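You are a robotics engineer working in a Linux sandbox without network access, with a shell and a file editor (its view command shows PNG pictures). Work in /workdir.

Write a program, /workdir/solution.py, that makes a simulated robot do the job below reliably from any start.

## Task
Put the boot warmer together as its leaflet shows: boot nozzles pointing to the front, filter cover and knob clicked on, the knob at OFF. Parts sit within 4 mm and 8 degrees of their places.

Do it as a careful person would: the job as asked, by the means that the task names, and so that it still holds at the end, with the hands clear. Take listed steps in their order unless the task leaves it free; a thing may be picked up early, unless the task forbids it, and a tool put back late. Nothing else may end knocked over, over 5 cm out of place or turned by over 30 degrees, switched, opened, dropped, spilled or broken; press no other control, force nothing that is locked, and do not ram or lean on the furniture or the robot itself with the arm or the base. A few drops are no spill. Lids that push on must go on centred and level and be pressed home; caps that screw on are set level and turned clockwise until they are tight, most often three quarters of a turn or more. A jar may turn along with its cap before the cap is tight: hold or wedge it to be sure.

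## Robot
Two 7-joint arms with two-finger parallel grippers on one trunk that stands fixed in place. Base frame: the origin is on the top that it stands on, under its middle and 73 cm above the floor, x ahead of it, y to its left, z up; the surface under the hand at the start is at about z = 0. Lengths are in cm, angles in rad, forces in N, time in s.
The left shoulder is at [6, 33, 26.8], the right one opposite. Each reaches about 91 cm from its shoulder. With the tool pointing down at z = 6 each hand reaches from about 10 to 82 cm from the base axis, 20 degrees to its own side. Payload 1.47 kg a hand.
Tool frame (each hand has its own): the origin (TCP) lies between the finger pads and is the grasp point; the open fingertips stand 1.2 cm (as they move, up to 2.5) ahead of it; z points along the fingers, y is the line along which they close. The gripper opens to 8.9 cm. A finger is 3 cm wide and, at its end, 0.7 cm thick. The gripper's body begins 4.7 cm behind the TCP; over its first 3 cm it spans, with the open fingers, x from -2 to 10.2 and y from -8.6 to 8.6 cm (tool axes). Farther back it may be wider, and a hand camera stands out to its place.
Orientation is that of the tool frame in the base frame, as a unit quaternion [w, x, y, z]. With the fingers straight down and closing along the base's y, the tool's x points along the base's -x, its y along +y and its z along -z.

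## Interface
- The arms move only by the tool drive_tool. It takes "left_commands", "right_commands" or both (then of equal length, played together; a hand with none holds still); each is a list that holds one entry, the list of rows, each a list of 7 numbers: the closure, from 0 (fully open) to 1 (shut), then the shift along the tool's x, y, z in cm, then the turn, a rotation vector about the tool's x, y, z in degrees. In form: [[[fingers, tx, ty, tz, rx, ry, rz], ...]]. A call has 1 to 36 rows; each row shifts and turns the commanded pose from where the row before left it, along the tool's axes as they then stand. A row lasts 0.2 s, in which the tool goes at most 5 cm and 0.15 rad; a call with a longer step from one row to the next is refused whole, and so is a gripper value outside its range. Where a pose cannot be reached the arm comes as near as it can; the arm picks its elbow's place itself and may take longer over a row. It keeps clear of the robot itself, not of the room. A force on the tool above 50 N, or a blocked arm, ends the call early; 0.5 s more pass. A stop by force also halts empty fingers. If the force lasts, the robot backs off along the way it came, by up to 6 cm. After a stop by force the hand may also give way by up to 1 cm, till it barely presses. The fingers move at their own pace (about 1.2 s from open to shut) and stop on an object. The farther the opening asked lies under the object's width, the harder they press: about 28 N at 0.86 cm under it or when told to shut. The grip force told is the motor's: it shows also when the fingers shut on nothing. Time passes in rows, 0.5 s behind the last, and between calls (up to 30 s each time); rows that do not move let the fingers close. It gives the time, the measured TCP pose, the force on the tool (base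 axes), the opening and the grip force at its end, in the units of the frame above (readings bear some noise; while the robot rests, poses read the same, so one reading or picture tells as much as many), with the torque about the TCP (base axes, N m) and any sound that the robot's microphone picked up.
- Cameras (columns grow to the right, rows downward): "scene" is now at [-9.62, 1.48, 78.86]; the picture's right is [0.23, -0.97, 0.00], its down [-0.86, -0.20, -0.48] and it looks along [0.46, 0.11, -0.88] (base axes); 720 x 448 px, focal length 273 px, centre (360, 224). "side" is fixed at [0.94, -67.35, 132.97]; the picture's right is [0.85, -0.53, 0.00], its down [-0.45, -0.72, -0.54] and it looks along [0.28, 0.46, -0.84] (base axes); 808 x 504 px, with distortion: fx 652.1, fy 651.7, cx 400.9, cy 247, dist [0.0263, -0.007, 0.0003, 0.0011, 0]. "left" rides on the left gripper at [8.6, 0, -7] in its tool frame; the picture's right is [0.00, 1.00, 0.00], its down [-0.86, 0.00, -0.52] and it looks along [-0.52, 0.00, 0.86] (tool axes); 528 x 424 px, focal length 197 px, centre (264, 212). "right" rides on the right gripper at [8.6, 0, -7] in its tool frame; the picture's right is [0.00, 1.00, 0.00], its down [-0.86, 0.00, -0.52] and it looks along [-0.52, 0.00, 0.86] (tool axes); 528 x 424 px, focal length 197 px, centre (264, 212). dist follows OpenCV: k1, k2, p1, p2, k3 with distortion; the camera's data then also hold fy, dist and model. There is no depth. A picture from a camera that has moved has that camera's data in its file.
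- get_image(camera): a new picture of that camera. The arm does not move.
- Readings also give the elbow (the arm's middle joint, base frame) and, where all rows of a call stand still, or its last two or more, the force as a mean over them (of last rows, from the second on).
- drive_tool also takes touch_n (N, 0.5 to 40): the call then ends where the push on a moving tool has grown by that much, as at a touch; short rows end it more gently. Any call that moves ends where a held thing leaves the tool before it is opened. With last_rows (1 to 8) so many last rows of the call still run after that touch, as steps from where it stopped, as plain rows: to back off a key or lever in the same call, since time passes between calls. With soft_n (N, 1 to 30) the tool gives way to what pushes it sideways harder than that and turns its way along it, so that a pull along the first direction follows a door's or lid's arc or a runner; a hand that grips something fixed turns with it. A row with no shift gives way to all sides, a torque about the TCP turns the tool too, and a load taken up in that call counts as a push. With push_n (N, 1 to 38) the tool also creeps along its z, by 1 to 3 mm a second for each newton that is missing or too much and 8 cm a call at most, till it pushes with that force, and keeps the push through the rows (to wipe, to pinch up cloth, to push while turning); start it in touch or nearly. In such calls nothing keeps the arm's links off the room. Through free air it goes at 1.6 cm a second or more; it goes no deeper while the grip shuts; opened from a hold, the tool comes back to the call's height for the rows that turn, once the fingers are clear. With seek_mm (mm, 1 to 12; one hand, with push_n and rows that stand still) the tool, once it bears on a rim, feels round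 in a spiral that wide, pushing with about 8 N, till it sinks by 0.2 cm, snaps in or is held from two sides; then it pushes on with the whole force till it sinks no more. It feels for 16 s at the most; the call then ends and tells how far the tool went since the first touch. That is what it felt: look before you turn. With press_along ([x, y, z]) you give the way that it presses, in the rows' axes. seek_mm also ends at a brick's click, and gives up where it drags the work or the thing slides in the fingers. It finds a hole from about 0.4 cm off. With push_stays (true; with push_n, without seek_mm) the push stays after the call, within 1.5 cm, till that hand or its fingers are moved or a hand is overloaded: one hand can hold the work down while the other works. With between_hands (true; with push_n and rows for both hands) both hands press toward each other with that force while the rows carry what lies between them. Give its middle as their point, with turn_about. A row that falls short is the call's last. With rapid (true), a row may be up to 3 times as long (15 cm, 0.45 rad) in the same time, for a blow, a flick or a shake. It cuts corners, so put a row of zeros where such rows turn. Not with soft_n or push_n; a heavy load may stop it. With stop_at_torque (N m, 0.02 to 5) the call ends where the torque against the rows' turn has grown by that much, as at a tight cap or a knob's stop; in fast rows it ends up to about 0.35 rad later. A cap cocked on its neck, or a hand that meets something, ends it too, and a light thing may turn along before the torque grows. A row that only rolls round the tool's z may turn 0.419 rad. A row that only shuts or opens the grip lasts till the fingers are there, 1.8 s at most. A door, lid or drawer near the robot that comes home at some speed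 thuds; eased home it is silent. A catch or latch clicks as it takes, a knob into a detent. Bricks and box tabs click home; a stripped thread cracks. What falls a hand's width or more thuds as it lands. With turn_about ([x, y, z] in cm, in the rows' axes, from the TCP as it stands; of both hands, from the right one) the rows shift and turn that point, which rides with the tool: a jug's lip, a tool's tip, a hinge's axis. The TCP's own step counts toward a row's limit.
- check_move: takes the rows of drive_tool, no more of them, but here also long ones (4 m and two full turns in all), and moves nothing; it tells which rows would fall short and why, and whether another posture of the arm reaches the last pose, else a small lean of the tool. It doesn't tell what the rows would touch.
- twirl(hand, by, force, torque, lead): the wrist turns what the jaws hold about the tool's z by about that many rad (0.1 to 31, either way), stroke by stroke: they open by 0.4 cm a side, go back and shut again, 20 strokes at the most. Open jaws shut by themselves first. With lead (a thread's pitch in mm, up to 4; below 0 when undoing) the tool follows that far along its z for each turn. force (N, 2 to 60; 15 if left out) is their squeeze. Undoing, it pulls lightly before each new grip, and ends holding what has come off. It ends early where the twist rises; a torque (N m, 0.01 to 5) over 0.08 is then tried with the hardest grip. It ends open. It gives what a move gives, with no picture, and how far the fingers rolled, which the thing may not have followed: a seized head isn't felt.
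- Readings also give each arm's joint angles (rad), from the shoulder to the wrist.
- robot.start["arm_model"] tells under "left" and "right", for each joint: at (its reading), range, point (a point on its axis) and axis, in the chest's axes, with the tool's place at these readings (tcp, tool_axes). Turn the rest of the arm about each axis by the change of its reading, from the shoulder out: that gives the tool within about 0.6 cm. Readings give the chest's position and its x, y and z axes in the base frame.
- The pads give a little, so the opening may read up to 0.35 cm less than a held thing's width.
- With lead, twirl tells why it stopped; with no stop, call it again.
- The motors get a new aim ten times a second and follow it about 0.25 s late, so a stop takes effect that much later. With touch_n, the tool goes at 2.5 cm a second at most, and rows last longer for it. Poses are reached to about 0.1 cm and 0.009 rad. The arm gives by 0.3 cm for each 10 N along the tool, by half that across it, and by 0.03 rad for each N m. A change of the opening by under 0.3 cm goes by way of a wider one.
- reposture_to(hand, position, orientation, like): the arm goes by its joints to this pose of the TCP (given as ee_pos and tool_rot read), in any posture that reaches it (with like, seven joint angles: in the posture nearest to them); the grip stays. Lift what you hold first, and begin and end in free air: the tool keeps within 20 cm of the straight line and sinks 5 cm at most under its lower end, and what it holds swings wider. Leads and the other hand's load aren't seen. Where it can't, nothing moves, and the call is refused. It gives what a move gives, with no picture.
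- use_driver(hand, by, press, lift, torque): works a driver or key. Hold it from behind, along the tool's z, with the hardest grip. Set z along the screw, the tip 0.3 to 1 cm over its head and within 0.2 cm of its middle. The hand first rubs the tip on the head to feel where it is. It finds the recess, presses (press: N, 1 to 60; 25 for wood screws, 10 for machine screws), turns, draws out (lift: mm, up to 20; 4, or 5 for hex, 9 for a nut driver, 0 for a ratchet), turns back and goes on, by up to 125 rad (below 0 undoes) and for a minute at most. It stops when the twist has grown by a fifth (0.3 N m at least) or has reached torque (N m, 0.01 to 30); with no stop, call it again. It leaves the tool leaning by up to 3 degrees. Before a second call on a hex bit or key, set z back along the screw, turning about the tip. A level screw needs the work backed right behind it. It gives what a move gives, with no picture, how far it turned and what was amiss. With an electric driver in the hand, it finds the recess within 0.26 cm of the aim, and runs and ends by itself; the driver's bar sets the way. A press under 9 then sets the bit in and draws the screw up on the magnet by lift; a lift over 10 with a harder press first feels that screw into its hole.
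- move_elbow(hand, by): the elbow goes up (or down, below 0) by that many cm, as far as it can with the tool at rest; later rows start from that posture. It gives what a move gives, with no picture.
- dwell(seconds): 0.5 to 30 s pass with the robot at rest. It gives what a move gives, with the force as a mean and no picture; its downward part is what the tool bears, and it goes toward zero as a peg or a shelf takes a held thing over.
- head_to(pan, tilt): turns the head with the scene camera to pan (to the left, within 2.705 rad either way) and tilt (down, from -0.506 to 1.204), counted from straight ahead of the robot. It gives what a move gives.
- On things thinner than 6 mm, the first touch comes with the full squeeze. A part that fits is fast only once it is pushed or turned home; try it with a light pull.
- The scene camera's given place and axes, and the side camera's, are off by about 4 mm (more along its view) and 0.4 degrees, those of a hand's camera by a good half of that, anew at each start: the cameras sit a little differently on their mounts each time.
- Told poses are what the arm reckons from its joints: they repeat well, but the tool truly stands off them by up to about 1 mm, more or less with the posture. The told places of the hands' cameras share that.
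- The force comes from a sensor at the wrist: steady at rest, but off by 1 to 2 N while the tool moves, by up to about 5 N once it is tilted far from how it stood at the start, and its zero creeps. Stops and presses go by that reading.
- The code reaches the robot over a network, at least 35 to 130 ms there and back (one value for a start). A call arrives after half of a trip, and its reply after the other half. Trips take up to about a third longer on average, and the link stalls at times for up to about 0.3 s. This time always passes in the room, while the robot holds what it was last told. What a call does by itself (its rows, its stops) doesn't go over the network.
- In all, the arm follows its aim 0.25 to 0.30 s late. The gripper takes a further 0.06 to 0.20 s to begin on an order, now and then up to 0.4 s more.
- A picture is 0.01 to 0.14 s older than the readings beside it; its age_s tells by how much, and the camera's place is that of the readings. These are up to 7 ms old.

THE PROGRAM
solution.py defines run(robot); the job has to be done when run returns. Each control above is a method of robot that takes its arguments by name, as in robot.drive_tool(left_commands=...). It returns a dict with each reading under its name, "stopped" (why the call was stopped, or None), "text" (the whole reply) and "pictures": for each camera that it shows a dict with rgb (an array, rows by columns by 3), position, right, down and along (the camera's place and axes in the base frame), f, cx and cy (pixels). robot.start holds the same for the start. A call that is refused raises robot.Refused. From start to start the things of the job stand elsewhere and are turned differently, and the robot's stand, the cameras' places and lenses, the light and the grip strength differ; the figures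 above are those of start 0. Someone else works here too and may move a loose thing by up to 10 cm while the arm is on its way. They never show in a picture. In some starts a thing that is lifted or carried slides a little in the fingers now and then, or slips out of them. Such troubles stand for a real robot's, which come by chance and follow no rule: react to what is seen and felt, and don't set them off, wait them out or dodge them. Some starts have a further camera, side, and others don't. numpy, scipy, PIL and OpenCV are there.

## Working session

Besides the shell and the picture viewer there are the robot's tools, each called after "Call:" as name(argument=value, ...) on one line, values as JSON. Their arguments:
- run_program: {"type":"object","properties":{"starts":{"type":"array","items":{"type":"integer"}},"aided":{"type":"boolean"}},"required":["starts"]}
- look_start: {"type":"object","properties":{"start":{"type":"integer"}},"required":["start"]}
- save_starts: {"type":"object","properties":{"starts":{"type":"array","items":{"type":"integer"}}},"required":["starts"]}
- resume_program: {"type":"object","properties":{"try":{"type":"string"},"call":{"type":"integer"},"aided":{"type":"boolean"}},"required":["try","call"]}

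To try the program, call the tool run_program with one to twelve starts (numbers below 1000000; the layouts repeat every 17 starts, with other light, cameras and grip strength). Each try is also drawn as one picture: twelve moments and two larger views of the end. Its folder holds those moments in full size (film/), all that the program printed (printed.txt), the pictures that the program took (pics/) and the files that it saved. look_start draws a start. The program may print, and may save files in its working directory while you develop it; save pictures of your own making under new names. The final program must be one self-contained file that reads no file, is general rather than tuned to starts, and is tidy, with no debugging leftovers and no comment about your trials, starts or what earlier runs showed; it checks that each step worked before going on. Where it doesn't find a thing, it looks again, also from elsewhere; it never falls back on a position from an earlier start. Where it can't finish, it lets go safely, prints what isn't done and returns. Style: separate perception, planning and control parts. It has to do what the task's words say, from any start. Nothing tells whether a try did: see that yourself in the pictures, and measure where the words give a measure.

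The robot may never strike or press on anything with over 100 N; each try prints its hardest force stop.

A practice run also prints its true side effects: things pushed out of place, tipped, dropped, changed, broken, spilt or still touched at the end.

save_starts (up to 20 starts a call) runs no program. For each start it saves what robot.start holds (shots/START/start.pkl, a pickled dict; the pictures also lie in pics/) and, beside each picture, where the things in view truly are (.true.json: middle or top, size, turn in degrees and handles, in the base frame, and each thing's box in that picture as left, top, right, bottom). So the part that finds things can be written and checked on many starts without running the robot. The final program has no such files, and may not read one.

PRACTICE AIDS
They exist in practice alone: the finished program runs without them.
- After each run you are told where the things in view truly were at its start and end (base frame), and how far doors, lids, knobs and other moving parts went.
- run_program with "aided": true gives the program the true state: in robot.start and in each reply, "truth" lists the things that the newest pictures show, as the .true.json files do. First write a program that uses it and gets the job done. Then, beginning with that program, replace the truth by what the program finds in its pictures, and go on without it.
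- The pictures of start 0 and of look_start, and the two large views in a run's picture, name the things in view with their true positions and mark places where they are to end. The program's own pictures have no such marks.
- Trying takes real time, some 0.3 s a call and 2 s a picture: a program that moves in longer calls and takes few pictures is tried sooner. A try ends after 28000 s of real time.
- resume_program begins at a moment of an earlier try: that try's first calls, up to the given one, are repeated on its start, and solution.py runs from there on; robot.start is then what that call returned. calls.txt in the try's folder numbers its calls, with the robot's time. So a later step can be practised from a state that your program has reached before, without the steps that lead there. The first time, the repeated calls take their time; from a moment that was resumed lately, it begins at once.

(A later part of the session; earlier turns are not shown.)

```bash
cd /workdir; cat src/s10_models.py; cat src/s00_geometry.py
```

```text
# ======================================================================================
# Models: the parts, the base, the things around them, and the hand
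# ======================================================================================

PLUG = 2.2  # length of every square plug
BASE_TOP = 7.0
BOARD_TOP = 1.2


@dataclass(eq=False)
class Kind:
    """A kind of part. Its frame has the origin at the foot, and the base's axes once it is fitted.

    A grip is (closing axis, width, drawback, points of the part that may lie between the pads, the best first).
    """
    name: str
    colour: str
    shape: Shape
    boxes: Boxes
    symmetries: list
    grips: list
    mass_centre: tuple
    skin: np.ndarray = field(init=False)
    rests: list = field(init=False)

    def __post_init__(self):
        self.skin = self.boxes.grown(-0.15).surface(0.9)
        self.rests = self._resting_poses()

    def nearest_twin(self, T, reference):
        """Of the poses that look like T, the one turned least from the reference."""
        return max((T @ S for S in self.symmetries), key=lambda twin: np.sum(twin[:3, :3] * reference[:3, :3]))

    def _resting_poses(self):
        """The poses in which the part can lie on level ground, its middle over the origin."""
        vertices, rests = self.shape.vertices, []
        hull = ConvexHull(vertices)
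        planes = hull.equations[np.unique(hull.equations.round(2), axis=0, return_index=True)[1]]
        for plane in sorted(planes, key=lambda p: p[2]):
            down = plane[:3]
            T = turn(X, 180) if down[2] > 0.999 else aligned(pose(), down, -Z, (0, 0, 0))
            foot = apply(T, vertices[vertices @ down + plane[3] > -0.06])[:, :2]
            margin = -(ConvexHull(foot, qhull_options="QJ").equations @ [*apply(T, self.mass_centre)[:2], 1]).max()
            known = any((R @ S)[2, :3] @ -down > 0.95 for R in rests for S in self.symmetries)
            if margin > 0.15 and not known:
                x, y, _ = apply(T, self.shape.middle)
                rests.append(shift(-x, -y, -apply(T, vertices)[:, 2].min()) @ T)
        return rests


def row_of(count, pitch, along, middle, u, v):
    return [(np.array(middle) + along * pitch * (i - (count - 1) / 2), u, v) for i in range(count)]


def plug_rings(half):
    return [(0, half - 0.08, half - 0.08, 0.12), (0.15, half, half, 0.12), (PLUG, half, half, 0.12)]


def spins(count):
    return [turn(Z, 360 * k / count) for k in range(count)]


def tube(name, colour, half, plug, length):
    wall, mouth, floor = half - 0.03, plug + 0.14, plug + 0.04
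    shape = Shape(plug_rings(plug) + [(PLUG, wall, wall, 0.4), (length, wall, wall, 0.4),
                                      (length, mouth, mouth, 0.05), (length - PLUG - 0.2, floor, floor, 0.05)],
                  creases=(3, 4, 5, 6))
    points = [(0, 0, length - depth) for depth in (2.4, 1.5, 3.6, 4.8, 6.0, 7.0)]
    return Kind(name, colour, shape,
                Boxes.spanning((-half, half, -half, half, PLUG, length), (-plug, plug, -plug, plug, 0, PLUG)),
                spins(4), [(X, 2 * half, 0, points), (Y, 2 * half, 0, points)], (0, 0, length / 2))


BOOT_TUBE = tube("boot tube", "grey", 2.1, 1.69, 10.8)
GLOVE_TUBE = tube("glove tube", "teal", 1.5, 1.1, 9.6)
PADDLE = Kind(
    "glove paddle", "teal",
    Shape(plug_rings(1.1) + [(PLUG, 1.5, 1.5, 0.3), (2.75, 1.5, 1.5, 0.3), (4.8, 0.9, 2.6, 0.85),
                             (8.0, 0.9, 2.6, 0.85), (9.0, 0.8, 2.1, 0.75), (9.5, 0.52, 1.07, 0.45)],
          creases=(3,), steps=4,
          patches=[p for s in (1, -1) for p in row_of(4, 0.8, Z, (s * 0.91, 0, 6.4), (0, s * 1.4, 0), (0, 0, 0.16))]),
    Boxes.spanning((-0.9, 0.9, -2.6, 2.6, 4.2, 8.7), (-0.8, 0.8, -1.8, 1.8, 8.7, 9.5),
                   (-1.4, 1.4, -1.7, 1.7, PLUG, 4.2), (-1.1, 1.1, -1.1, 1.1, 0, PLUG)),
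    spins(2),
    [(X, 1.8, 0, [(0, 0, 6.6), (0, 0, 7.6)]), (Y, 5.2, 1, [(0, 0, 6.4), (0, 0, 7.2), (0, 0, 5.6)]),
     (X, 2.2, 3, [(0, 0, 0.6)]), (Y, 2.2, 3, [(0, 0, 0.6)])],
    (0, 0, 4.9))
NOZZLE = Kind(
    "boot nozzle", "orange",
    Shape(plug_rings(1.69) + [(PLUG, 2.1, 2.1, 0.3), (3.46, 2.1, 2.1, 0.3), (4.6, 4.46, 2.3, 2.2, -1.6),
                              (5.72, 4.7, 2.3, 2.25, -1.95), (6.52, 4.44, 2.06, 2.0, -1.78),
                              (7.0, 3.3, 1.22, 1.1, -1.83)],
          creases=(3,), steps=5, patches=row_of(5, 1.1, X, (-1.84, 0, 7.01), (0.2, 0, 0), (0, 0.7, 0))),
    Boxes.spanning((-5.2, 2.0, -2.3, 2.3, 4.1, 7.0), (-6.6, 2.8, -1.5, 1.5, 4.4, 6.7),
                   (-2.1, 2.1, -2.1, 2.1, PLUG, 4.1), (-1.7, 1.7, -1.7, 1.7, 0, PLUG)),
    spins(1),
    [(Y, 4.6, 0, [(-0.5, 0, 4.7), (-0.5, 0, 5.4), (-1.8, 0, 5.2), (-3.0, 0, 5.2)]), (Z, 7.0, 2, [(-0.3, 0, 3.5)])],
    (-1.0, 0, 4.1))
FILTER = Kind(
    "air filter", "white",
    Shape([(0, 0.7, 3.3, 0.07), (5, 0.7, 3.3, 0.07)], creases=(0, 1),
          patches=[p for s in (1, -1) for p in row_of(7, 0.8, Y, (s * 0.71, 0, 2.5), (0, s * 0.28, 0), (0, 0, 1.9))]),
    Boxes.spanning((-0.7, 0.7, -3.3, 3.3, 0, 5)),
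    spins(2) + [shift(z=5) @ turn(axis, 180) for axis in (X, Y)],
    [(X, 1.4, 0, [(0, y, z) for y in (0, 1.5, -1.5) for z in (4.65, 0.35)] + [(0, y, 2.5) for y in (2.3, -2.3)]),
     (Y, 6.6, 1, [(0, 0, z) for z in (4.4, 0.6, 3.5, 1.5, 2.5)]), (Z, 5.0, 1, [(0, y, 2.5) for y in (0, 2, -2)])],
    (0, 0, 2.5))
COVER = Kind(
    "filter cover", "orange",
    Shape([(1.9, 1.12, 3.8, 0.02), (0, 1.12, 3.8, 0.02), (0, 1.5, 4.1, 0.28), (2.0, 1.5, 4.1, 0.28),
           (2.2, 1.3, 3.9, 0.15)],
          creases=(1, 2), patches=row_of(7, 0.9, Y, (0, 0, 2.21), (0.8, 0, 0), (0, 0.2, 0))),
    Boxes.spanning((-1.5, 1.5, -4.1, 4.1, 0, 2.2)),
    spins(2),
    [(X, 3.0, 0, [(0, y, 1.2) for y in (0, 1.5, -1.5, 3, -3)]), (Y, 8.2, 2, [(0, 0, 1.2)]),
     (Z, 2.2, 1, [(0, y, 1.1) for y in (0, 3, -3)])],
    (0, 0, 1.3))
KNOB = Kind(
    "timer knob", "white",
    Shape([(z, r, r, r) for z, r in ((1.2, 0.4), (0, 0.4), (0, 1.7), (0.4, 1.7), (0.42, 1.44), (1.9, 1.44))],
          creases=(1, 4, 5), steps=5),
    Boxes([turn(Z, a) @ shift(z=0.95) for a in (0, 45, 90, 135)], [(1.45, 0.6, 0.95)] * 4),
    spins(24),
    [(turn(Z, a)[:3, 0], 3.1, 0, [(0, 0, 1.05)]) for a in range(0, 180, 15)],
    (0, 0, 0.9))
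TROUGH = Kind(
    "drip trough", "grey",
    Shape([(0, 2.17, 8.97, 0.4), (2.4, 2.2, 9.0, 0.4), (2.4, 1.93, 8.73, 0.2), (0.3, 1.9, 8.7, 0.2)],
          creases=(1, 2, 3)),
    Boxes.spanning((-2.2, 2.2, -9, 9, 0, 2.4)),
    spins(2),
    [(X, 4.4, 0, [(0, y, z) for y in (0, 2, -2, 4, -4, 6.5, -6.5) for z in (1.85, 1.2)]),
     (Z, 2.4, 1, [(0, y, 1.2) for y in (0, 4, -4)])],
    (0, 0, 1.0))
STOCK = [(NOZZLE, 2), (COVER, 1), (PADDLE, 2), (GLOVE_TUBE, 2), (FILTER, 1), (KNOB, 1), (TROUGH, 1), (BOOT_TUBE, 4)]

# The base's frame lies under its middle: x toward its back, y to the left as seen from its front.
BOOT_SOCKETS = [(6.6, 5.2), (6.6, -5.2)]
GLOVE_SOCKETS = [(1.0, 12.2), (1.0, -12.2)]
FILTER_SLOT, KNOB_PIN, TROUGH_RECESS = (-0.5, 4.2), (-0.5, -5.2), (-6.8, 0.0)
BASE = Shape([(0, 10, 15, 1.2), (BASE_TOP, 10, 15, 1.2)], creases=(1,), steps=4,
             patches=[((*at, BASE_TOP), (a, 0, 0), (0, b, 0)) for at, a, b in
                      [(s, 1.74, 1.74) for s in BOOT_SOCKETS] + [(s, 1.14, 1.14) for s in GLOVE_SOCKETS]
                      + [(TROUGH_RECESS, 2.29, 9.09)]])
BASE_BOXES = Boxes.spanning((-10, 10, -15, 15, 0, BASE_TOP))
BASE_FITTINGS = Boxes.spanning((-1.6, 0.6, 0.5, 7.9, 7, 7.4), (-0.9, -0.1, -5.6, -4.8, 7, 8.1))


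@dataclass(eq=False)
class Place:
    """Where a part ends, in the base's frame.

    It slides the last stretch down into or over what holds it. Below the height rim, no rim can stop it any more.
    """
    name: str
    kind: Kind
    pose: np.ndarray
    slide: float = PLUG
    rim: float = 1.2
    below: "Place" = None
    clicks: bool = False

    @property
    def turns(self):
        """The ways round in which the part is right: the knob has its pointer to show OFF."""
        return [pose()] if self.kind is KNOB else self.kind.symmetries


def plugged_into_base(name, kind, sockets):
    return [Place(f"{side} {name}", kind, shift(*at, BASE_TOP - PLUG)) for side, at in zip(HANDS, sockets)]


def plugged_into_tubes(name, kind, tubes):
    return [Place(f"{side} {name}", kind, tube.pose @ shift(z=tube.kind.shape.vertices[:, 2].max() - PLUG), below=tube)
            for side, tube in zip(HANDS, tubes)]


LOWER_TUBES = plugged_into_base("lower boot tube", BOOT_TUBE, BOOT_SOCKETS)
UPPER_TUBES = plugged_into_tubes("upper boot tube", BOOT_TUBE, LOWER_TUBES)
GLOVE_TUBES = plugged_into_base("glove tube", GLOVE_TUBE, GLOVE_SOCKETS)
PLACES = [  # in the leaflet's order
    Place("air filter", FILTER, shift(*FILTER_SLOT, BASE_TOP - 3.45), slide=3.85, rim=2.1),
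    Place("filter cover", COVER, shift(*FILTER_SLOT, BASE_TOP), slide=1.55, rim=0.3, clicks=True),
    Place("knob", KNOB, shift(*KNOB_PIN, BASE_TOP), slide=1.1, rim=0.4, clicks=True),
    Place("drip trough", TROUGH, shift(*TROUGH_RECESS, BASE_TOP - 1.0), slide=1.0, rim=0.4),
    *LOWER_TUBES,
    *UPPER_TUBES,
    *plugged_into_tubes("boot nozzle", NOZZLE, UPPER_TUBES),
    *GLOVE_TUBES,
    *plugged_into_tubes("glove paddle", PADDLE, GLOVE_TUBES),
]

BOARD = Shape([(0, 16.5, 44, 0.05), (BOARD_TOP, 16.5, 44, 0.05)])
BOARD_BOXES = Boxes.spanning((-16.5, 16.5, -44, 44, 0, BOARD_TOP))
CRADLES = Boxes([shift(x, side * y, 2.0) for side in (1, -1) for x, y in ((1.1, 22.5), (1.1, 30.5), (2.1, 39.0))],
                [(half, half, 0.8) for _ in range(2) for half in (1.7, 1.7, 2.3)])

# The leaflet is a panel that leans back on a stand. Its frame lies under the panel's lower edge.
LEAFLET_PANEL = shift(z=0.6) @ turn(Y, 30)
LEAFLET = Shape([(0, 0.1, 21, 0.02), (30, 0.1, 21, 0.02)], creases=(1,))
LEAFLET_BOXES = (Boxes.spanning((-0.1, 0.5, -21, 21, 0, 30)).at(LEAFLET_PANEL)
                 + Boxes.spanning((0, 19.3, -21, 21, 0, 0.6), (6, 19.3, -19, 19, 0, 9), (12, 19.3, -19, 19, 9, 20)))

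# The robot's own fixed parts: the columns of the arms and the camera mast between them.
COLUMNS = Boxes([shift(6, y, z) @ turn(Z, a) for y in (33, -33) for z in (13, 0.6) for a in (0, 45, 90, 135)],
                [half for _ in range(2) for half in [(4.9, 2.1, 13)] * 4 + [(6.3, 2.6, 0.6)] * 4])
MAST = (Boxes.spanning((-5, 5, -5, 5, 0, 6), (-12, 6, -4, 4, 6, 13))
        + Boxes.spanning((-2, 2, -2, 2, 0, 75)).at(shift(z=12) @ turn(Y, -14)))

OPEN_GAP = 8.89
CAMERA_MOUNT = pose(Rotation.from_matrix(np.array([[0, 1, 0], [-0.8557, 0, -0.5175], [-0.5175, 0, 0.8557]]).T)
                    .as_matrix(), (8.6, 0, -7))


def fingertip(gap):
    """How far the fingertips stand ahead of the TCP; the fingers swing on links 5.5 cm long."""
    return np.sqrt(5.5 ** 2 - (gap / 2 - 0.9) ** 2) - 3.0


def finger_boxes(gap):
    tip, g = fingertip(gap), gap / 2
    steps = [(1.6, 0.75, 0.7, 0), (1.6, 1.25, 3.6, 0.7), (1.5, 2.4, 5.0, 3.6), (1.5, 3.7, 7.0, 5.0)]
    return Boxes.spanning(*[(-half, half, s * g, s * (g + thick), tip - a, tip - b)
                            for s in (1, -1) for half, thick, a, b in steps])


def palm_boxes(gap):
    wide = max(gap / 2 + 3.9, 5.0)
    return (Boxes.spanning((-1.5, 1.5, -wide, wide, -9.5, -4.7), (-2.1, 2.1, -5.4, 5.4, -7.7, -4.7),
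                           (-3.2, 3.2, -5, 5, -11, -7.7), (-3.9, 3.9, -4.3, 4.3, -15, -11))
            + Boxes.spanning((-1.5, 1.5, -1.5, 1.5, -3.3, -0.1)).at(CAMERA_MOUNT)
            + Boxes.spanning((-0.6, 0.6, -0.6, 0.6, 0, 9)).at(shift(9, 0, -9) @ turn(Y, -135)))


def hand_boxes(gap):
    return finger_boxes(gap) + palm_boxes(gap)

"""Puts the boot warmer together in the order of its leaflet.

The file has five parts: geometry and models, perception, planning, control, and the job itself.
Lengths are in cm and forces in N. A pose is a 4 x 4 matrix in the robot's base frame.
"""
import contextlib
import itertools
from collections import Counter
from dataclasses import dataclass, field, replace
from functools import cache, cached_property

import cv2
import numpy as np
from scipy import ndimage
from scipy.linalg import block_diag
from scipy.spatial import ConvexHull
from scipy.spatial.transform import Rotation

# ======================================================================================
# Geometry
# ======================================================================================

X, Y, Z = np.eye(3)
HANDS = ("left", "right")


def other_side(side):
    return "right" if side == "left" else "left"


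def pose(rotation=None, position=(0, 0, 0)):
    T = np.eye(4)
    if rotation is not None:
        T[:3, :3] = rotation
    T[:3, 3] = position
    return T


def shift(x=0.0, y=0.0, z=0.0):
    return pose(None, (x, y, z))


def turn(axis, degrees):
    return pose(Rotation.from_rotvec(np.asarray(axis, float) * np.radians(degrees)).as_matrix())


def inverse(T):
    return pose(T[:3, :3].T, -T[:3, :3].T @ T[:3, 3])


def apply(T, points):
    return np.asarray(points, float) @ T[:3, :3].T + T[:3, 3]


def unit(v):
    return v / (np.linalg.norm(v, axis=-1, keepdims=True) + 1e-12)


def heading(direction):
    return np.degrees(np.arctan2(direction[1], direction[0]))


def rotation_vector(R):
    return Rotation.from_matrix(R).as_rotvec()


def nudge(T, twist, pivot):
    """T moved by twist[:3] and turned by the rotation vector twist[3:] about the pivot."""
    R = Rotation.from_rotvec(twist[3:]).as_matrix()
    return pose(R, pivot + twist[:3] - R @ pivot) @ T


def twist_between(A, B, point=(0, 0, 0)):
    """The twist that takes pose A to pose B, measured at a point that rides with them."""
    return np.r_[apply(B, point) - apply(A, point), rotation_vector(B[:3, :3] @ A[:3, :3].T)]


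def separation(A, B, point=(0, 0, 0)):
    """How far two poses lie apart, in cm and degrees."""
    twist = twist_between(A, B, point)
    return np.linalg.norm(twist[:3]), np.degrees(np.linalg.norm(twist[3:]))


def between(A, B, share):
    return nudge(A, share * twist_between(A, B), A[:3, 3])


def aligned(T, direction, target, pivot):
    """T turned about a point of its own by the least angle that lays one of its directions on the target."""
    now = T[:3, :3] @ direction
    axis = np.cross(now, target)
    angle = np.arctan2(np.linalg.norm(axis), now @ target)
    return nudge(T, np.r_[0, 0, 0, unit(axis) * angle], apply(T, pivot))


DOWN = turn(Y, 180)


class Boxes:
    """Oriented boxes, for tests of distance and of the line of sight."""

    def __init__(self, poses=(), halves=()):
        self.poses = np.array(poses, float).reshape(-1, 4, 4)
        self.halves = np.array(halves, float).reshape(-1, 3)

    @classmethod
    def spanning(cls, *spans):
        """Boxes along the axes, each given as (x0, x1, y0, y1, z0, z1)."""
        spans = np.array(spans, float).reshape(-1, 3, 2)
        return cls([pose(None, s.mean(1)) for s in spans], np.abs(spans[:, :, 1] - spans[:, :, 0]) / 2)

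    def __add__(self, other):
        return Boxes(np.concatenate([self.poses, other.poses]), np.concatenate([self.halves, other.halves]))

    def __len__(self):
        return len(self.halves)

    def __getitem__(self, which):
        return Boxes(self.poses[which], self.halves[which])

    def at(self, T):
        return Boxes(T @ self.poses, self.halves)

    def grown(self, by):
        return Boxes(self.poses, np.maximum(self.halves + by, 0.01))

    def _local(self, points):
        return (points[None] - self.poses[:, None, :3, 3]) @ self.poses[:, :3, :3]

    def distances(self, points):
        """Signed distances, boxes by points."""
        over = np.abs(self._local(points)) - self.halves[:, None]
        outside = np.maximum(over, 0)
        return np.sqrt(np.einsum("bpk,bpk->bp", outside, outside)) + np.minimum(over.max(2), 0)

    def distance(self, points):
        """The signed distance from each point to the nearest box."""
        return self.distances(points).min(0) if len(self) else np.full(len(points), np.inf)

    def near(self, point, radius):
        return self[self.distances(np.asarray(point, float)[None])[:, 0] < radius]

    def hide(self, eye, points):
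        """Which points are hidden from the eye."""
        return self.depth(eye, points - eye) < 1

    def depth(self, eye, rays):
        """After how many of its own lengths each ray from the eye meets a box."""
        depth = np.full(len(rays), np.inf)
        if not len(rays):
            return depth
        directions = unit(rays)
        offsets = self.poses[:, :3, 3] - eye
        spread = np.linalg.norm(self.halves, axis=1) / np.linalg.norm(offsets, axis=1)
        widest = np.where(spread < 1, np.sqrt(np.maximum(1 - spread ** 2, 0)), -1)
        box, ray = np.nonzero(unit(offsets) @ directions.T >= widest[:, None])
        origins = np.einsum("bk,bkj->bj", -offsets, self.poses[:, :3, :3])[box]
        local = np.einsum("pk,pkj->pj", rays[ray], self.poses[box, :3, :3]) + 1e-12
        a, b = (-self.halves[box] - origins) / local, (self.halves[box] - origins) / local
        enter, leave = np.minimum(a, b).max(1), np.maximum(a, b).min(1)
        hit = (enter < leave) & (enter > 0)
        np.minimum.at(depth, ray[hit], enter[hit])
        return depth

    def corners(self):
        signs = np.array(list(itertools.product((-1, 1), repeat=3)))
        return (signs * self.halves[:, None]) @ self.poses[:, :3, :3].transpose(0, 2, 1) + self.poses[:, None, :3, 3]

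    def surface(self, spacing):
        """Points spread over the faces."""
        points = []
        for T, half in zip(self.poses, self.halves):
            ticks = [np.linspace(-1, 1, int(np.ceil(2 * h / spacing)) + 1) for h in half]
            grid = np.stack(np.meshgrid(*ticks), -1).reshape(-1, 3)
            points.append(apply(T, grid[np.abs(grid).max(1) > 0.999] * half))
        return np.concatenate(points)

    def gaps(self, frames, others, limit):
        """How far these boxes, carried to each frame, stay from each of the others, up to a limit."""
        gaps = np.full((len(frames), len(others)), float(limit))
        if not len(self) or not gaps.size:
            return gaps
        poses = frames[:, None] @ self.poses
        rough = others.distances(poses[..., :3, 3].reshape(-1, 3)).reshape(len(others), len(frames), len(self))
        k, n, m = np.nonzero(rough - np.linalg.norm(self.halves, axis=1) < limit)
        A, B = poses[n, m], others.poses[k]
        R = A[:, :3, :3].transpose(0, 2, 1) @ B[:, :3, :3]
        offset = (B[:, None, :3, 3] - A[:, None, :3, 3]) @ A[:, :3, :3]
        theirs = R.transpose(0, 2, 1)
        across = np.cross(np.eye(3)[None, :, None], theirs[:, None]).reshape(-1, 9, 3) + 1e-6 * X
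        axes = np.concatenate([np.broadcast_to(np.eye(3), R.shape), theirs, unit(across)], 1)
        apart = (np.abs((axes * offset).sum(2)) - (np.abs(axes) * self.halves[m, None]).sum(2)
                 - (np.abs(axes @ R) * others.halves[k, None]).sum(2))
        np.minimum.at(gaps, (n, k), apart.max(1))
        return gaps

    def clearance(self, frames, others, limit=4.0):
        """How far these boxes, carried to each frame, stay from the nearest of the others."""
        chunks = np.array_split(frames, len(frames) // 100 + 1)
        return np.concatenate([self.gaps(chunk, others, limit).min(1, initial=limit) for chunk in chunks])


class Shape:
    """A skin over a stack of rounded rectangles, with dark patches on it.

    A ring is (z, half length in x, half length in y, corner radius, offset in x). The rings listed in
    creases show as lines from inside the outline too. A patch is (middle, half side u, half side v),
    and faces along u x v.
    """

    def __init__(self, rings, creases=(), patches=(), steps=3):
        loops = [self._ring(steps, *ring) for ring in rings]
        n = len(loops[0])
        self.vertices = np.concatenate(loops + [[loops[0].mean(0), loops[-1].mean(0)]])
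        last, faces = n * (len(loops) - 1), []
        for i in range(n):
            j = (i + 1) % n
            faces += [(last + n, j, i), (last + n + 1, last + i, last + j)]
            for k in range(0, last, n):
                faces += [(k + i, k + j, k + n + j), (k + i, k + n + j, k + n + i)]
        self.faces = np.array(faces)
        a, b, c = self.vertices[self.faces].transpose(1, 0, 2)
        self.normals = unit(np.cross(b - a, c - a))
        sides = {}
        for f, face in enumerate(faces):
            for i, j in zip(face, face[1:] + face[:1]):
                sides.setdefault((min(i, j), max(i, j)), [0, 0])[i > j] = f
        edges, pairs = np.array(list(sides)), np.array(list(sides.values()))
        ends, normals = self.vertices[edges], self.normals[pairs]
        bend = np.einsum("ij,ij->i", np.cross(normals[:, 0], normals[:, 1]), unit(ends[:, 1] - ends[:, 0]))
        is_crease = (edges[:, 0] // n == edges[:, 1] // n) & np.isin(edges[:, 0] // n, creases)
        shown = (bend > 1e-3) | is_crease
        self.edges, self.edge_normals, self.is_crease = ends[shown], normals[shown], is_crease[shown]
        outlines = [np.array(m) + np.array([[-1, -1], [1, -1], [1, 1], [-1, 1]]) @ np.array([u, v], float)
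                    for m, u, v in patches]
        self.marks = np.array([(o[i], o[(i + 1) % 4]) for o in outlines for i in range(4)]).reshape(-1, 2, 3)
        self.mark_normals = np.array([unit(np.cross(u, v)) for _, u, v in patches for _ in range(4)]).reshape(-1, 3)
        self.middle = (self.vertices.min(0) + self.vertices.max(0)) / 2

    def hides(self, eye, points):
        """Which of its own points the shape hides from the eye."""
        corners = self.vertices[self.faces] - eye
        front = np.einsum("ij,ij->i", self.normals, corners[:, 0]) < 0
        corners, normals, rays = corners[front], self.normals[front], points - eye
        covered = rays @ normals.T - np.einsum("ij,ij->i", normals, corners[:, 0]) < -0.03
        for k in range(3):
            covered &= rays @ np.cross(corners[:, k], corners[:, k - 1]).T > 0
        return covered.any(1)

    @staticmethod
    def _ring(steps, z, a, b, r, offset=0.0):
        angles = np.radians(np.linspace(0, 90, steps))
        points = []
        for k, (sx, sy) in enumerate(((1, 1), (-1, 1), (-1, -1), (1, -1))):
            for t in angles + k * np.pi / 2:
                points.append((offset + sx * (a - r + 1e-3) + r * np.cos(t), sy * (b - r + 1e-3) + r * np.sin(t), z))
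        return np.array(points)
```

```bash
cd /workdir; sed -n 318,512p src/s20_perception.py
```

```text
    """The base's best fit from starting points in and around the guesses."""
    corners = apply(guesses[0], BASE.vertices)
    tracers = [Tracer(BASE, view, blockers, "grey") for view in views if view.sees(corners).any()]
    belief = stiffness((3, 3, 0.1), (0.2, 0.2, 10))
    return max((fit(tracers, guess @ shift(x, y), belief) for guess in guesses
                for x, y in itertools.product((-0.8, 0, 0.8), repeat=2)), key=lambda found: found.merit)


def find_board(views, base):
    blockers = COLUMNS + MAST + BASE_BOXES.at(base)
    grid = ground_grid((8, 75), (-85, 85), 0.8, BOARD_TOP)
    wood, _ = mosaic(views, grid, lambda view: view.share("wood") - view.share("table"), blockers)
    spot = match_rectangle(wood, grid, 16.5, 44)
    spot = max((spot @ S for S in spins(2)), key=lambda T: T[:3, 0] @ base[:3, 0])
    tracers = [Tracer(BOARD, view, blockers, "wood") for view in views]
    return fit(tracers, spot, stiffness((3, 3, 0.02), (0.02, 0.02, 5)), (8, 6, 4, 3, 2, 1.5))


def find_leaflet(views, board):
    """The leaflet's stand, somewhere behind the board."""
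    panel = apply(LEAFLET_PANEL, ground_grid((-21, 21.1), (1, 30), 1.5)[..., [2, 0, 1]].reshape(-1, 3))
    spots = [board @ shift(x, y) for x in np.arange(14, 30, 0.8) for y in np.arange(-24, 24.1, 0.8)]
    points = np.array([apply(spot, panel) for spot in spots])
    score = np.zeros(len(spots))
    for view in views:
        paper = view.share("white") - 3 * view.share("table", "wood")
        score += (view.read(paper, points) * view.frames(*view.project(points))).sum(1)
    tracers = [Tracer(LEAFLET, view, BOARD_BOXES.at(board), "white") for view in views]
    belief = stiffness((2, 2, 0.05), (0.1, 0.1, 8))
    found = max((fit(tracers, spots[score.argmax()] @ shift(x) @ LEAFLET_PANEL, belief, (8, 6, 4, 3, 2, 1.5))
                 for x in (-1.5, 0, 1.5)), key=lambda f: f.merit)
    return found.pose @ inverse(LEAFLET_PANEL), found.quality


def find_table(views, board):
    """The table top as far as it is seen, as a box."""
    grid = ground_grid((-50, 60), (-100, 100), 1.0)
    share, _ = mosaic(views, apply(board, grid), lambda view: view.share("table"), COLUMNS + MAST)
    x, y, _ = grid[ndimage.binary_opening(share > 0.6, np.ones((3, 3)))].T
    return Boxes.spanning((x.min() - 0.5, x.max() + 0.5, y.min() - 0.5, y.max() + 0.5, -5, 0)).at(board)


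@dataclass(eq=False)
class Thing:
    kind: Kind
    pose: np.ndarray
    inspected: bool = False

    @property
    def boxes(self):
        return self.kind.boxes.at(self.pose)

    @property
    def middle(self):
        return apply(self.pose, self.kind.shape.middle)


def boxes_of(things):
    return sum((thing.boxes for thing in things), Boxes())


@dataclass
class Scene:
    """Where things are. The poses of fitted parts are kept in the base's frame, under their places."""
    base: np.ndarray
    board: np.ndarray
    leaflet: np.ndarray
    table: Boxes
    clutter: Boxes = field(default_factory=Boxes)
    loose: list = field(default_factory=list)
    fitted: dict = field(default_factory=dict)

    @property
    def ground(self):
        return self.table + BOARD_BOXES.at(self.board)

    @property
    def wall(self):
        """The wall is taken to stand where the table ends."""
        return Boxes([self.table.poses[0] @ shift(self.table.halves[0, 0] + 10, 0, 50)], [(10, 200, 60)])

    def assembled(self, but=None):
        return [Thing(place.kind, self.base @ T) for place, T in self.fitted.items() if place is not but]

    def assembly(self, but):
        """The base and what is on it, leaving out one place."""
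        return BASE_BOXES.at(self.base) + boxes_of(self.assembled(but))

    def unfit(self, place):
        """Takes the part in a place, and those on top of it, for loose ones again."""
        if place in self.fitted:
            self.loose.append(Thing(place.kind, self.base @ self.fitted.pop(place)))
        for other in PLACES:
            if other.below is place:
                self.unfit(other)

    def unaccounted(self):
        """The kinds of the parts whose whereabouts aren't known."""
        known = [thing.kind for thing in self.loose + self.assembled()]
        return [kind for kind, count in STOCK for _ in range(count - known.count(kind))]

    def fixtures(self):
        return COLUMNS + MAST + CRADLES.at(self.board) + LEAFLET_BOXES.at(self.leaflet) + self.clutter

    def solids(self, without=None):
        """Everything that stands on the ground."""
        parts = boxes_of(thing for thing in self.loose + self.assembled() if thing is not without)
        return self.fixtures() + (BASE_BOXES + BASE_FITTINGS).at(self.base) + parts

    def height(self, points):
        """The height of the table, the board or the base under some points."""
        tops = BOARD_BOXES.at(self.board) + BASE_BOXES.at(self.base)
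        above = points * [1, 1, 0] + [0, 0, 0.6], points * [1, 1, 0] + [0, 0, 4]
        return BOARD_TOP * (tops.distance(above[0]) < 0) + BASE_TOP * (tops.distance(above[1]) < 0)


def find_clutter(views, scene):
    """Boxes over whatever else lies on the table: spots where no view shows the table's colour or a part's."""
    step = 2.0
    grid = apply(scene.board, ground_grid((-45, 45), (-95, 95), step))
    foreign, count = mosaic(views, grid, lambda view: 1 - view.share("table", *PART_COLOURS[:3]), scene.solids())
    flat = grid.reshape(-1, 3)
    open_ground = (scene.table.distance(flat - Z) < -0.9) & (BOARD_BOXES.at(scene.board).distance(flat) > 2)
    spots = (foreign > 0.6) & (count > 1) & open_ground.reshape(count.shape)
    labels, _ = ndimage.label(ndimage.binary_dilation(spots))
    spans = [(a.start, a.stop - 1, b.start, b.stop - 1) for k, (a, b) in enumerate(ndimage.find_objects(labels), 1)
             if (spots & (labels == k)).sum() > 1]
    return Boxes.spanning(*[(-45 + step * x0, -45 + step * x1, -95 + step * y0, -95 + step * y1, 0, 7)
                            for x0, x1, y0, y1 in spans]).at(scene.board)


# ---- Loose parts ---------------------------------------------------------------------

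class Votes:
    """For each part's colour, a grid of how well the views agree that something of that colour is there."""

    STEP = 0.6

    def __init__(self, views, scene, low, high):
        self.low = np.array(low, float)
        axes = [np.arange(a, b, self.STEP, dtype=np.float32) for a, b in zip(low, high)]
        grid = np.stack(np.meshgrid(*axes, indexing="ij"), -1)
        self.columns = grid[:, :, 0].astype(float)
        points = grid.reshape(-1, 3)
        total, count = np.zeros((len(points), len(PART_COLOURS)), np.float32), np.zeros(len(points), np.float32)
        for view in views:
            evidence, depth = self._evidence(view, scene)
            pixels, distance = view.project(points)
            seen = np.nonzero(view.frames(pixels, distance))[0]
            column, row = pixels[seen].round().astype(int).T
            free = distance[seen] < depth[row, column] + 0.3
            total[seen[free]] += evidence[row[free], column[free]]
            count[seen[free]] += 1
        self.grids = {colour: (total[:, k] / (count + 0.5)).reshape(grid.shape[:3])
                      for k, colour in enumerate(PART_COLOURS)}

    @staticmethod
    def _evidence(view, scene):
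        """For each pixel: whether it shows each colour rather than what is known to lie there, and how far that is."""
        column, row = np.meshgrid(*(np.arange(1, n, 3) - c for n, c in zip(view.size, view.centre)))
        rays = np.stack([column, row, np.full(row.shape, view.focal)], -1).reshape(-1, 3) / view.focal
        layers = [scene.table, BOARD_BOXES.at(scene.board) + CRADLES.at(scene.board), BASE_BOXES.at(scene.base),
                  view.robot + (COLUMNS + MAST + LEAFLET_BOXES.at(scene.leaflet)).grown(0.2) + scene.clutter
                  + boxes_of(scene.loose + scene.assembled())]
        rays = rays @ view.pose[:3, :3].T
        depths = np.array([boxes.depth(view.eye, rays) for boxes in layers] + [np.full(len(rays), 1e3)])
        table, wood, dark, grey, white = (view.likeness(name) for name in ("table", "wood", "dark", "grey", "white"))
        known = np.zeros_like(table)
        anything = np.maximum.reduce([table, wood, grey, white])
        for k, likeness in enumerate((table, wood, dark, anything, anything)):
            there = cv2.dilate((depths.argmin(0) == k).reshape(row.shape).astype(np.uint8), np.ones((2, 2), np.uint8))
            known = np.maximum(known, likeness * cv2.resize(there, tuple(view.size), interpolation=cv2.INTER_NEAREST))
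        own = np.stack([grey, np.maximum(white, 0.4 * grey), view.likeness("teal"), view.likeness("orange")], -1)
        evidence = (own - known[..., None]) / (np.maximum(own.max(2), known) + 0.05)[..., None]
        evidence[..., 1] = np.where(known > 0.5 * grey, evidence[..., 1], np.maximum(evidence[..., 1], 0))
        depth = cv2.resize(depths.min(0).reshape(row.shape), tuple(view.size), interpolation=cv2.INTER_NEAREST)
        return np.where(evidence < 0, 2 * evidence, evidence), depth

    def fill(self, kind, attitude, positions):
        """The mean vote over a part's skin, for one attitude at many positions. Tops show their colour best."""
        grid, skin = self.grids[kind.colour], apply(attitude, kind.skin)
        on_top = kind.boxes.at(attitude).distance(skin + 0.4 * Z) > 0
        weights = np.where(on_top, 1, 0.5 * (skin[:, 2] > skin[:, 2].min() + 0.5) * (kind.colour != "white"))
        cells = np.rint((positions[:, None] + skin[weights > 0] - self.low) / self.STEP).astype(np.int32)
        votes = grid[tuple(np.clip(cells[..., k], 0, grid.shape[k] - 1) for k in range(3))]
        return votes @ weights[weights > 0] / weights.sum()

    def positions(self, colour, scene, highest):
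        """The points of the ground, up to some height, over which something of that colour may be."""
        columns = self.columns.reshape(-1, 3)
        ground = scene.height(columns).reshape(*self.columns.shape[:2], 1)
        over = self.low[2] + self.STEP * np.arange(self.grids[colour].shape[2]) - ground
        votes = ndimage.uniform_filter(self.grids[colour], (3, 3, 1) if colour == "grey" else (2, 2, 1))
        peaks = np.where((over > 1) & (ground <= highest), votes, -1).max(2)
        off_table = (scene.table.distance(columns - 2 * Z) > 0) | (scene.wall.distance(columns) < 3)
```

```bash
cd /workdir; cat src/s50_task.py
```

```text
# ======================================================================================
# The job
# ======================================================================================

# Until the room has been seen, the hands keep above this.
UNSEEN = COLUMNS + MAST + Boxes.spanning((5, 100, -120, 120, -5, 13), (58, 100, -120, 120, 0, 28))
TRIES = 12  # looks, transfers and setbacks allowed for one place


class Job:
    """Looks, plans and acts, one part after the other. One hand is busy at a time while the other is parked."""

    def __init__(self, robot):
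        self.hands = {side: Hand(robot, side) for side in HANDS}
        self.cameras = {side: Camera() for side in HANDS}
        self.planner = Planner({side: hand.arm for side, hand in self.hands.items()})
        self.busy, self.scene = "right", None
        self.held = None  # the transfer whose part is in the hand
        self.way_back = None  # where the hand came from, while its fingers are at a part

    @property
    def hand(self):
        return self.hands[self.busy]

    @property
    def idle(self):
        return other_side(self.busy)

    @property
    def open_places(self):
        return [place for place in PLACES if not self.scene or place not in self.scene.fitted]

    # ---- Moving ----

    def arm_boxes(self, side):
        hand = self.hands[side]
        return hand.arm.boxes(hand.joints) + hand_boxes(hand.gap).at(hand.pose)

    def load(self, side):
        """What a hand holds, in its own frame."""
        return self.held.load if self.held and self.held.side == side else Boxes()

    def go(self, target, near=None):
        """Takes the busy hand to a pose, in a posture near the given one or else in the easiest."""
        hand, scene = self.hand, self.scene
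        q, reached = hand.arm.solve(target[None]) if near is None else hand.arm.follow(target[None], near)
        usable = np.isfinite(reached[0]) if near is None else reached[0]
        obstacles = scene.ground + scene.wall + scene.solids() if scene else UNSEEN
        other_arm = self.arm_boxes(self.idle) + self.load(self.idle).at(self.hands[self.idle].pose)
        mover = Mover(hand.arm, obstacles, other_arm, hand.gap, self.load(self.busy))
        legs = mover.any_route(hand.joints, self.planner.parked[self.busy], q[0]) if usable else None
        if legs is None:
            raise NoWay(f"the {self.busy} hand finds no way")
        hand.travel(legs, target)

    def park(self):
        if separation(self.hand.pose, PARKING[self.busy])[0] > 2:
            self.go(PARKING[self.busy])

    def switch_to(self, side):
        if side != self.busy:
            self.park()
            self.busy = side

    @contextlib.contextmanager
    def other_hand(self):
        """Lets the idle hand act while the busy one stays where it is."""
        self.busy = self.idle
        try:
            yield
        finally:
            self.busy = self.idle

    # ---- Looking ----

    def view(self):
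        hand = self.hand
        own = hand.arm.boxes(hand.joints)[5:] + hand_boxes(hand.gap)[:12].grown(0.1).at(hand.pose)
        return View(hand.picture(), self.cameras[self.busy], hand.pose, own + self.arm_boxes(self.idle))

    def side_views(self, transfer):
        """A picture of the hovering part by the other hand, if that can get there."""
        poses, views = self.planner.side_viewpoints(self.scene, transfer, self.arm_boxes(self.busy)), []
        with self.other_hand():
            for T in poses:
                with contextlib.suppress(NoWay):
                    self.go(T)
                    views.append(self.view())
                    break
            self.park()
        return views

    def views_from(self, side, poses):
        """Pictures from those of the poses that the hand gets to."""
        self.switch_to(side)
        views = []
        for T in poses:
            with contextlib.suppress(NoWay):
                self.go(T)
                views.append(self.view())
        return views

    def views_around(self, point, count=3):
        sides = [self.busy] if self.held else [self.busy, self.idle]
        tour = self.planner.viewpoints(self.scene, point, sides, self.load(self.busy), count)
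        return self.views_from(*tour) or [self.view()]

    def near_views(self, side, offset=0.0):
        sign = 1 if side == "left" else -1
        targets = [np.array([25, sign * (y + offset), 0]) for y in (54, 32, 10)]
        return self.views_from(side, [viewpoint(target, 44, 0, 76, 18) for target in targets])

    def far_views(self, side, base, offset=0.0):
        sign = 1 if side == "left" else -1
        targets = [np.array([52, base[1, 3] + sign * (y + offset), 0]) for y in (10, 30, 50)]
        return self.views_from(side, [viewpoint(target, 43, 0, 77, 19) for target in targets])

    def base_views(self, side, base):
        sign = 1 if side == "left" else -1
        top = apply(base, BASE_TOP * Z)
        return self.views_from(side, [viewpoint(top, 27, sign * azimuth, 70) for azimuth in (-130, -50, 20, 90)])

    def survey(self):
        """Finds the base, sets the cameras by it, and maps the table."""
        for offset in (0, 8, -8):
            views = []
            for side in HANDS:
                views += self.near_views(side, offset)
                learn_table_colour(self.cameras[side], views)
            base = find_base(views)
            if base.quality > SURE:
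                break
        else:
            raise Stuck("the base isn't found")
        far, bases = [], []
        for side in HANDS[::-1]:
            close = self.base_views(side, base.pose)
            bases.append(calibrate(self.cameras[side], close, base.pose))
            if bases[-1].quality < 1.4 * SURE:
                raise Setback(f"the {side} camera's views don't agree on the base")
            far += self.far_views(side, base.pose)
            views += close
        views += far
        if separation(bases[0].pose, bases[1].pose)[0] > 0.6:
            raise Setback("the cameras don't agree on the base")
        base = between(bases[0].pose, bases[1].pose, 0.5)
        board = find_board(views, base).pose
        self.scene = Scene(base, board, find_leaflet(far, board)[0], find_table(views, board))
        self.scene.clutter = find_clutter(views, self.scene)
        self.search(views, *self.whole_table())
        self.scene.clutter = Boxes()
        self.scene.clutter = find_clutter(views, self.scene)

    def whole_table(self):
        x, y, _ = self.scene.base[:3, 3]
        return (x - 32, y - 70, 0.3), (x + 40, y + 66, 13)

    def search(self, views, low, high):
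        for thorough in (False, False, True):
            wanted = self.scene.unaccounted()
            if wanted and views:
                find_parts(views, self.scene, wanted, low, (*high[:2], high[2] + 7 * thorough), thorough)

    def search_table(self, offset):
        views = [view for side in (self.busy, self.idle)
                 for view in self.near_views(side, offset) + self.far_views(side, self.scene.base, offset)]
        self.recheck(views, missing_from(views, self.scene, self.scene.loose))
        self.search(views, *self.whole_table())

    def recheck(self, views, things):
        """Measures loose things anew, and forgets those that are gone."""
        for thing in things:
            found = polish(thing.kind, thing.pose, views, self.scene, thing)
            thing.pose, thing.inspected = found.pose, True
            if found.quality < SURE:
                self.scene.loose.remove(thing)

    def inspect(self, point):
        """Looks at a spot from several sides and brings the scene up to date there."""
        views = self.views_around(point)
        self.track_base(views)
        near = [thing for thing in self.scene.loose if np.linalg.norm((thing.middle - point)[:2]) < 16]
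        self.recheck(views, [thing for thing in near if in_sight(thing, views, self.scene.solids(thing))])
        self.search(views, (*point[:2] - 22, 0.3), (*point[:2] + 22, 13))

    def track_base(self, views, load=Boxes()):
        """Follows the base if the views show enough of it, and looks for it anew if it isn't where it was."""
        found = follow_base(views, self.scene, load)
        if found.points < 150:
            return
        if found.quality < SURE:
            views = self.views_around(apply(self.scene.base, (BASE_TOP + 4) * Z))
            found = follow_base(views, self.scene)
        if found.quality < SURE:
            found = follow_base(views, replace(self.scene, base=find_base(views).pose))
        if found.quality < SURE:
            raise Setback("the base isn't where it was", self.scene.base[:3, 3])
        self.scene.base = found.pose

    def confirm(self, thing, views):
        """Brings a thing's pose up to date, unless it has been moved."""
        T = confirmed(thing, views, self.scene)
        if T is None:
            raise Setback(f"the {thing.kind.name} isn't as it was", thing.middle)
        thing.pose = T

    def misfit(self, place, views):
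        """How far a fitted part is from its place, as a share of what is allowed, or None if it is hidden."""
        scene = self.scene
        found = fit_standing(place.kind, scene.base @ scene.fitted[place], views, scene.assembly(place).grown(-0.05))
        if found.points < 25:
            return None
        if found.quality < FAIR:
            return np.inf
        seen = inverse(scene.base) @ found.pose
        errors = [separation(place.pose @ S, seen, place.kind.shape.middle) for S in place.turns]
        return min(max(distance / 0.4, angle / 8) for distance, angle in errors)

    def verify(self, place, misfit):
        """Takes a closer look at a part that may not be in its place."""
        if misfit is None or misfit > 0.55:
            middle = apply(self.scene.base @ place.pose, place.kind.shape.middle)
            views = self.views_around(middle)
            self.track_base(views)
            if (self.misfit(place, views) or 0) > (0.65 if place.kind is KNOB else 0.9):
                self.scene.unfit(place)
                raise Setback(f"the {place.name} isn't in its place", middle)

    def look_over(self):
        """Checks all parts that show on the finished warmer."""
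        views = self.views_around(apply(self.scene.base, 14 * Z), 4)
        self.track_base(views)
        for place in PLACES:
            self.verify(place, self.misfit(place, views) or 0)

    # ---- Handling ----

    def reach_for(self, transfer):
        """Brings the fingertips just short of a part, checking on the way that things lie as they did."""
        self.switch_to(transfer.side)
        hand, thing, scene = self.hand, transfer.thing, self.scene
        hand.open_to(0 if transfer.drags else opening_for(transfer.width))
        self.go(transfer.pick @ shift(z=-STAND_OFF), transfer.at_pick)
        first = self.view()
        self.confirm(thing, [first])
        neighbours = [t for t in scene.loose if t is not thing and np.linalg.norm(t.middle - thing.middle) < 20]
        moved = missing_from([first], scene, neighbours)
        if moved:
            raise Setback(f"the {moved[0].kind.name} isn't as it was", moved[0].middle)
        self.way_back = hand.pose
        if hand.slide(transfer.pick @ shift(z=-transfer.clear_of_part)):
            raise Setback(f"something is in the way of the {thing.kind.name}", thing.middle)
        last = self.view()
        found = fit_loose(thing.kind, thing.pose, [last], scene, thing)
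        if found.points > 20 and found.quality < LIKELY:
            raise Setback(f"the {thing.kind.name} isn't as it was", thing.middle)
        self.confirm(thing, [first, last])

    def pick(self, transfer):
        self.reach_for(transfer)
        hand, thing = self.hand, transfer.thing
        hand.slide(transfer.pick @ shift(z=-transfer.clear_of_part), transfer.pick, stride=0.4, touch_n=6)
        if separation(hand.pose, transfer.pick)[0] > 0.4:
            raise Setback(f"the fingers met something by the {thing.kind.name}", thing.middle)
        hand.grip()
        if not hand.holds(transfer.width):
            raise Setback(f"the grip on the {thing.kind.name} failed", thing.middle)
        self.scene.loose.remove(thing)
        self.held, self.way_back = transfer, None
        if hand.slide(shift(z=LIFT) @ transfer.pick, stride=1.5) or transfer.backs_out and hand.slide(transfer.lifted):
            raise Setback(f"the {thing.kind.name} didn't come up", thing.middle)

    def drag(self, transfer):
        self.reach_for(transfer)
        hand, thing = self.hand, transfer.thing
        offset = transfer.goal[:3, 3] - thing.pose[:3, 3]
        hand.slide(shift(z=1.0) @ transfer.pick, stride=1.0)
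        if not hand.lower(shift(z=-1.2) @ transfer.pick, 2):
            raise Setback(f"the fingers missed the {thing.kind.name}", thing.middle)
        hand.drag(shift(*offset[:2]) @ hand.pose)
        hand.slide(hand.pose @ shift(z=-STAND_OFF), stride=2.0)
        thing.pose, self.way_back = transfer.goal, None
        self.inspect(thing.middle)

    def goal_seen(self, transfer, views, load):
        """Where the part has to go, by what the views show of the base or the tube that takes it."""
        scene, place = self.scene, transfer.place
        self.track_base(views, load)
        goal = scene.base @ place.pose
        if place.below:
            tube = place.below.kind
            blockers = scene.assembly(place.below) + load
            found = fit_standing(tube, scene.base @ scene.fitted[place.below], views, blockers)
            if found.quality > FAIR:
                mouth = apply(found.pose, tube.shape.vertices[:, 2].max() * Z)
                goal = shift(*mouth[:2], goal[2, 3]) @ turn(Z, heading(tube.nearest_twin(found.pose, goal)[:3, 0]))
        return max((goal @ S for S in place.turns), key=lambda T: np.sum(T[:3, :3] * transfer.goal[:3, :3]))

    def check_hold(self):
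        if not self.hand.holds(self.held.width):
            raise Setback(f"the {self.held.thing.kind.name} slipped out")

    def measure(self, transfer, views):
        """Brings a transfer up to date: how the part lies in the fingers, and where it has to go."""
        self.check_hold()
        tool = views[0].tool
        found = fit_held(transfer.thing.kind, tool @ inverse(transfer.grasp), views, self.scene.solids())
        if found.quality > FAIR:
            transfer.grasp = inverse(found.pose) @ tool
        if transfer.place:
            transfer.goal = self.goal_seen(transfer, views, transfer.load.at(tool))

    def aim(self, transfer, in_doubt=False):
        """Brings the part over its goal. The other hand looks too if the hand's own camera may be misled."""
        planned = transfer.grasp
        for _ in range(4):
            self.go(transfer.hover, transfer.at_goal)
            view = self.view()
            self.measure(transfer, [view])
            distance, angle = separation(self.hand.pose, transfer.hover)
            if distance < 0.4 and angle < 3:
                break
        slanted = transfer.release[2, 2] > -0.8
        if in_doubt or slanted or separation(planned, transfer.grasp)[1] > 4:
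            self.go(transfer.hover, transfer.at_goal)
            self.measure(transfer, [self.view(), *self.side_views(transfer)])
        if self.hand.is_off(transfer.hover, 0.6):
            self.go(transfer.hover, transfer.at_goal)

    def insert(self, transfer):
        """Lowers the part into its place and pushes it home.

        Gives the height by which it seems to fall short, or None if it didn't go in and has been lifted again.
        """
        hand, place, home = self.hand, transfer.place, transfer.release
        catches = hand.catches

        def height():
            self.check_hold()
            return 0 if hand.catches > catches else hand.pose[2, 3] - home[2, 3]

        hand.slide(shift(z=place.slide + 0.7) @ home, stride=0.5, touch_n=5)
        hand.lower(shift(z=-0.6) @ home, 5)
        self.check_hold()
        hand.lower(shift(z=-0.9) @ home, 10)
        if height() > place.rim:
            hand.seek()
            if height() < place.slide - 0.5:
                hand.lower(shift(z=-0.9) @ home, 10)
        unclicked = place.clicks and hand.catches == catches
        if (unclicked or height() > 0.2) and height() < max(place.rim, 0.6):
            hand.lower(shift(z=-1.2) @ home, 18)
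            if place.clicks and hand.catches == catches and hand.resists_pull():
                hand.catches += 1
                hand.lower(shift(z=-0.9) @ home, 10)
        if hand.catches > catches if place.clicks else height() < min(place.rim, 0.9):
            return height()
        hand.slide(shift(z=HOVER + place.slide - height()) @ hand.pose, stride=1.5)
        return None

    def release(self):
        """Opens the fingers and draws them back."""
        hand = self.hand
        hand.open_to(opening_for(self.held.width))
        self.held = None
        hand.slide(hand.pose @ shift(z=-STAND_OFF), stride=2.0)

    def set_down(self, transfer):
        self.aim(transfer)
        self.hand.slide(shift(z=0.8) @ transfer.release, stride=0.5, touch_n=4)
        self.hand.lower(shift(z=-0.8) @ transfer.release, 3)
        self.release()
        thing = Thing(transfer.thing.kind, transfer.goal)
        self.scene.loose.append(thing)
        self.confirm(thing, [self.view()])

    def fit(self, transfer):
        place, scene = transfer.place, self.scene
        for attempt in range(3):
            self.aim(transfer, in_doubt=attempt > 0)
            shortfall = self.insert(transfer)
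            if shortfall is not None:
                break
        else:
            raise Setback(f"the {place.name} doesn't go in", transfer.goal[:3, 3])
        self.release()
        scene.fitted[place] = inverse(scene.base) @ transfer.goal
        views = [self.view()]
        self.track_base(views)
        self.verify(place, self.misfit(place, views) if shortfall < 0.3 else None)
        self.planner.mishaps.clear()

    def carry_out(self, transfer):
        """Does a transfer. If that fails other than by a slip, the planner is told where."""
        try:
            if transfer.drags:
                self.drag(transfer)
            elif transfer.place:
                self.pick(transfer)
                self.fit(transfer)
            else:
                self.pick(transfer)
                self.set_down(transfer)
        except Setback:
            if transfer.thing in self.scene.loose:
                self.planner.mishaps.append((transfer.side, transfer.pick))
            elif not self.held or self.hand.holds(transfer.width):
                self.planner.mishaps.append((transfer.side, transfer.release))
            raise

    def check_catches(self):
        """A catch that has been heard to pop has to be clicked in again."""
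        clicked = [place for place in self.scene.fitted if place.clicks]
        if sum(hand.catches for hand in self.hands.values()) < len(clicked):
            for place in clicked:
                self.scene.unfit(place)
            raise Setback("a catch has come undone", apply(self.scene.base, BASE_TOP * Z))

    def empty_hand(self):
        """Sets down what the hand holds, and gets the fingers clear."""
        hand, held = self.hand, self.held
        if held and hand.holds(held.width):
            self.held = self.planner.put_aside(self.scene, held, hand.joints) or held
            if self.held is held:
                raise Stuck(f"there is no room to set the {held.thing.kind.name} down")
            self.set_down(self.held)
        elif held or self.way_back is not None:
            if held or hand.closure == 1.0 and hand.gap > 0.3:
                hand.open_to(opening_for(hand.gap))
            clear = shift(z=LIFT) @ hand.pose if held else self.way_back
            self.held = self.way_back = None
            hand.slide(clear, stride=2.0)

    # ---- The steps ----

    def recover(self, setback):
        """Empties the hand and looks at where the trouble was."""
        where = self.hand.pose[:3, 3] * [1, 1, 0] if setback.where is None else setback.where
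        if self.scene:
            with self.other_hand(), contextlib.suppress(NoWay):
                self.park()
            self.empty_hand()
            self.inspect(where)
            if self.scene.unaccounted():
                self.search_table(0)

    def advance(self, place, attempt):
        """Does the next thing toward filling a place."""
        things = [thing for thing in self.scene.loose if thing.kind is place.kind]
        if not things:
            self.search_table(6 * (attempt % 3 - 1))
            return
        transfer = self.planner.next_transfer(self.scene, place, self.busy)
        if transfer:
            things = [transfer.thing] if transfer.thing.pose[2, 2] < 0.998 else []
        doubtful = next((thing for thing in things if not thing.inspected), None)
        if doubtful:
            doubtful.inspected = True
            self.inspect(doubtful.middle)
        elif not transfer:
            raise Stuck(f"there is no way to take the {place.kind.name}")
        else:
            self.carry_out(transfer)
        self.check_catches()

    def assemble(self):
        tries, setback = Counter(), None
        while True:
            due = self.open_places[0].name if self.open_places else "last look"
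            tries[due] += 1
            if tries[due] > TRIES:
                raise Stuck(f"the {due} fails again and again")
            try:
                if setback:
                    print(f"Setback: {setback}.")
                    self.recover(setback)
                    setback = None
                if not self.scene:
                    self.survey()
                if not self.open_places:
                    return self.look_over()
                self.advance(self.open_places[0], tries[due])
            except Setback as trouble:
                setback = trouble
            except (ValueError, IndexError) as error:
                setback = Setback(f"the pictures gave nothing to work with ({error})")

    def withdraw(self):
        """Lets go of anything that is still held, on whatever lies under it at worst, and parks the hand."""
        for _ in range(2):
                self.empty_hand()
        with contextlib.suppress(Setback):
            if self.held:
                self.hand.slide(shift(z=-self.hand.pose[2, 3]) @ self.hand.pose, stride=0.5, touch_n=4)
                self.release()
            self.park()
        with self.other_hand(), contextlib.suppress(Setback):
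            self.park()


def run(robot):
    job = Job(robot)
    try:
        job.assemble()
        print("The boot warmer is put together.")
    except Exception as trouble:  # whatever stops the job, the hands still let go and withdraw
        undone = ", ".join(place.name for place in job.open_places) or "the last look"
        print(f"Stopped because {trouble}. Not done: {undone}.")
    job.withdraw()
```

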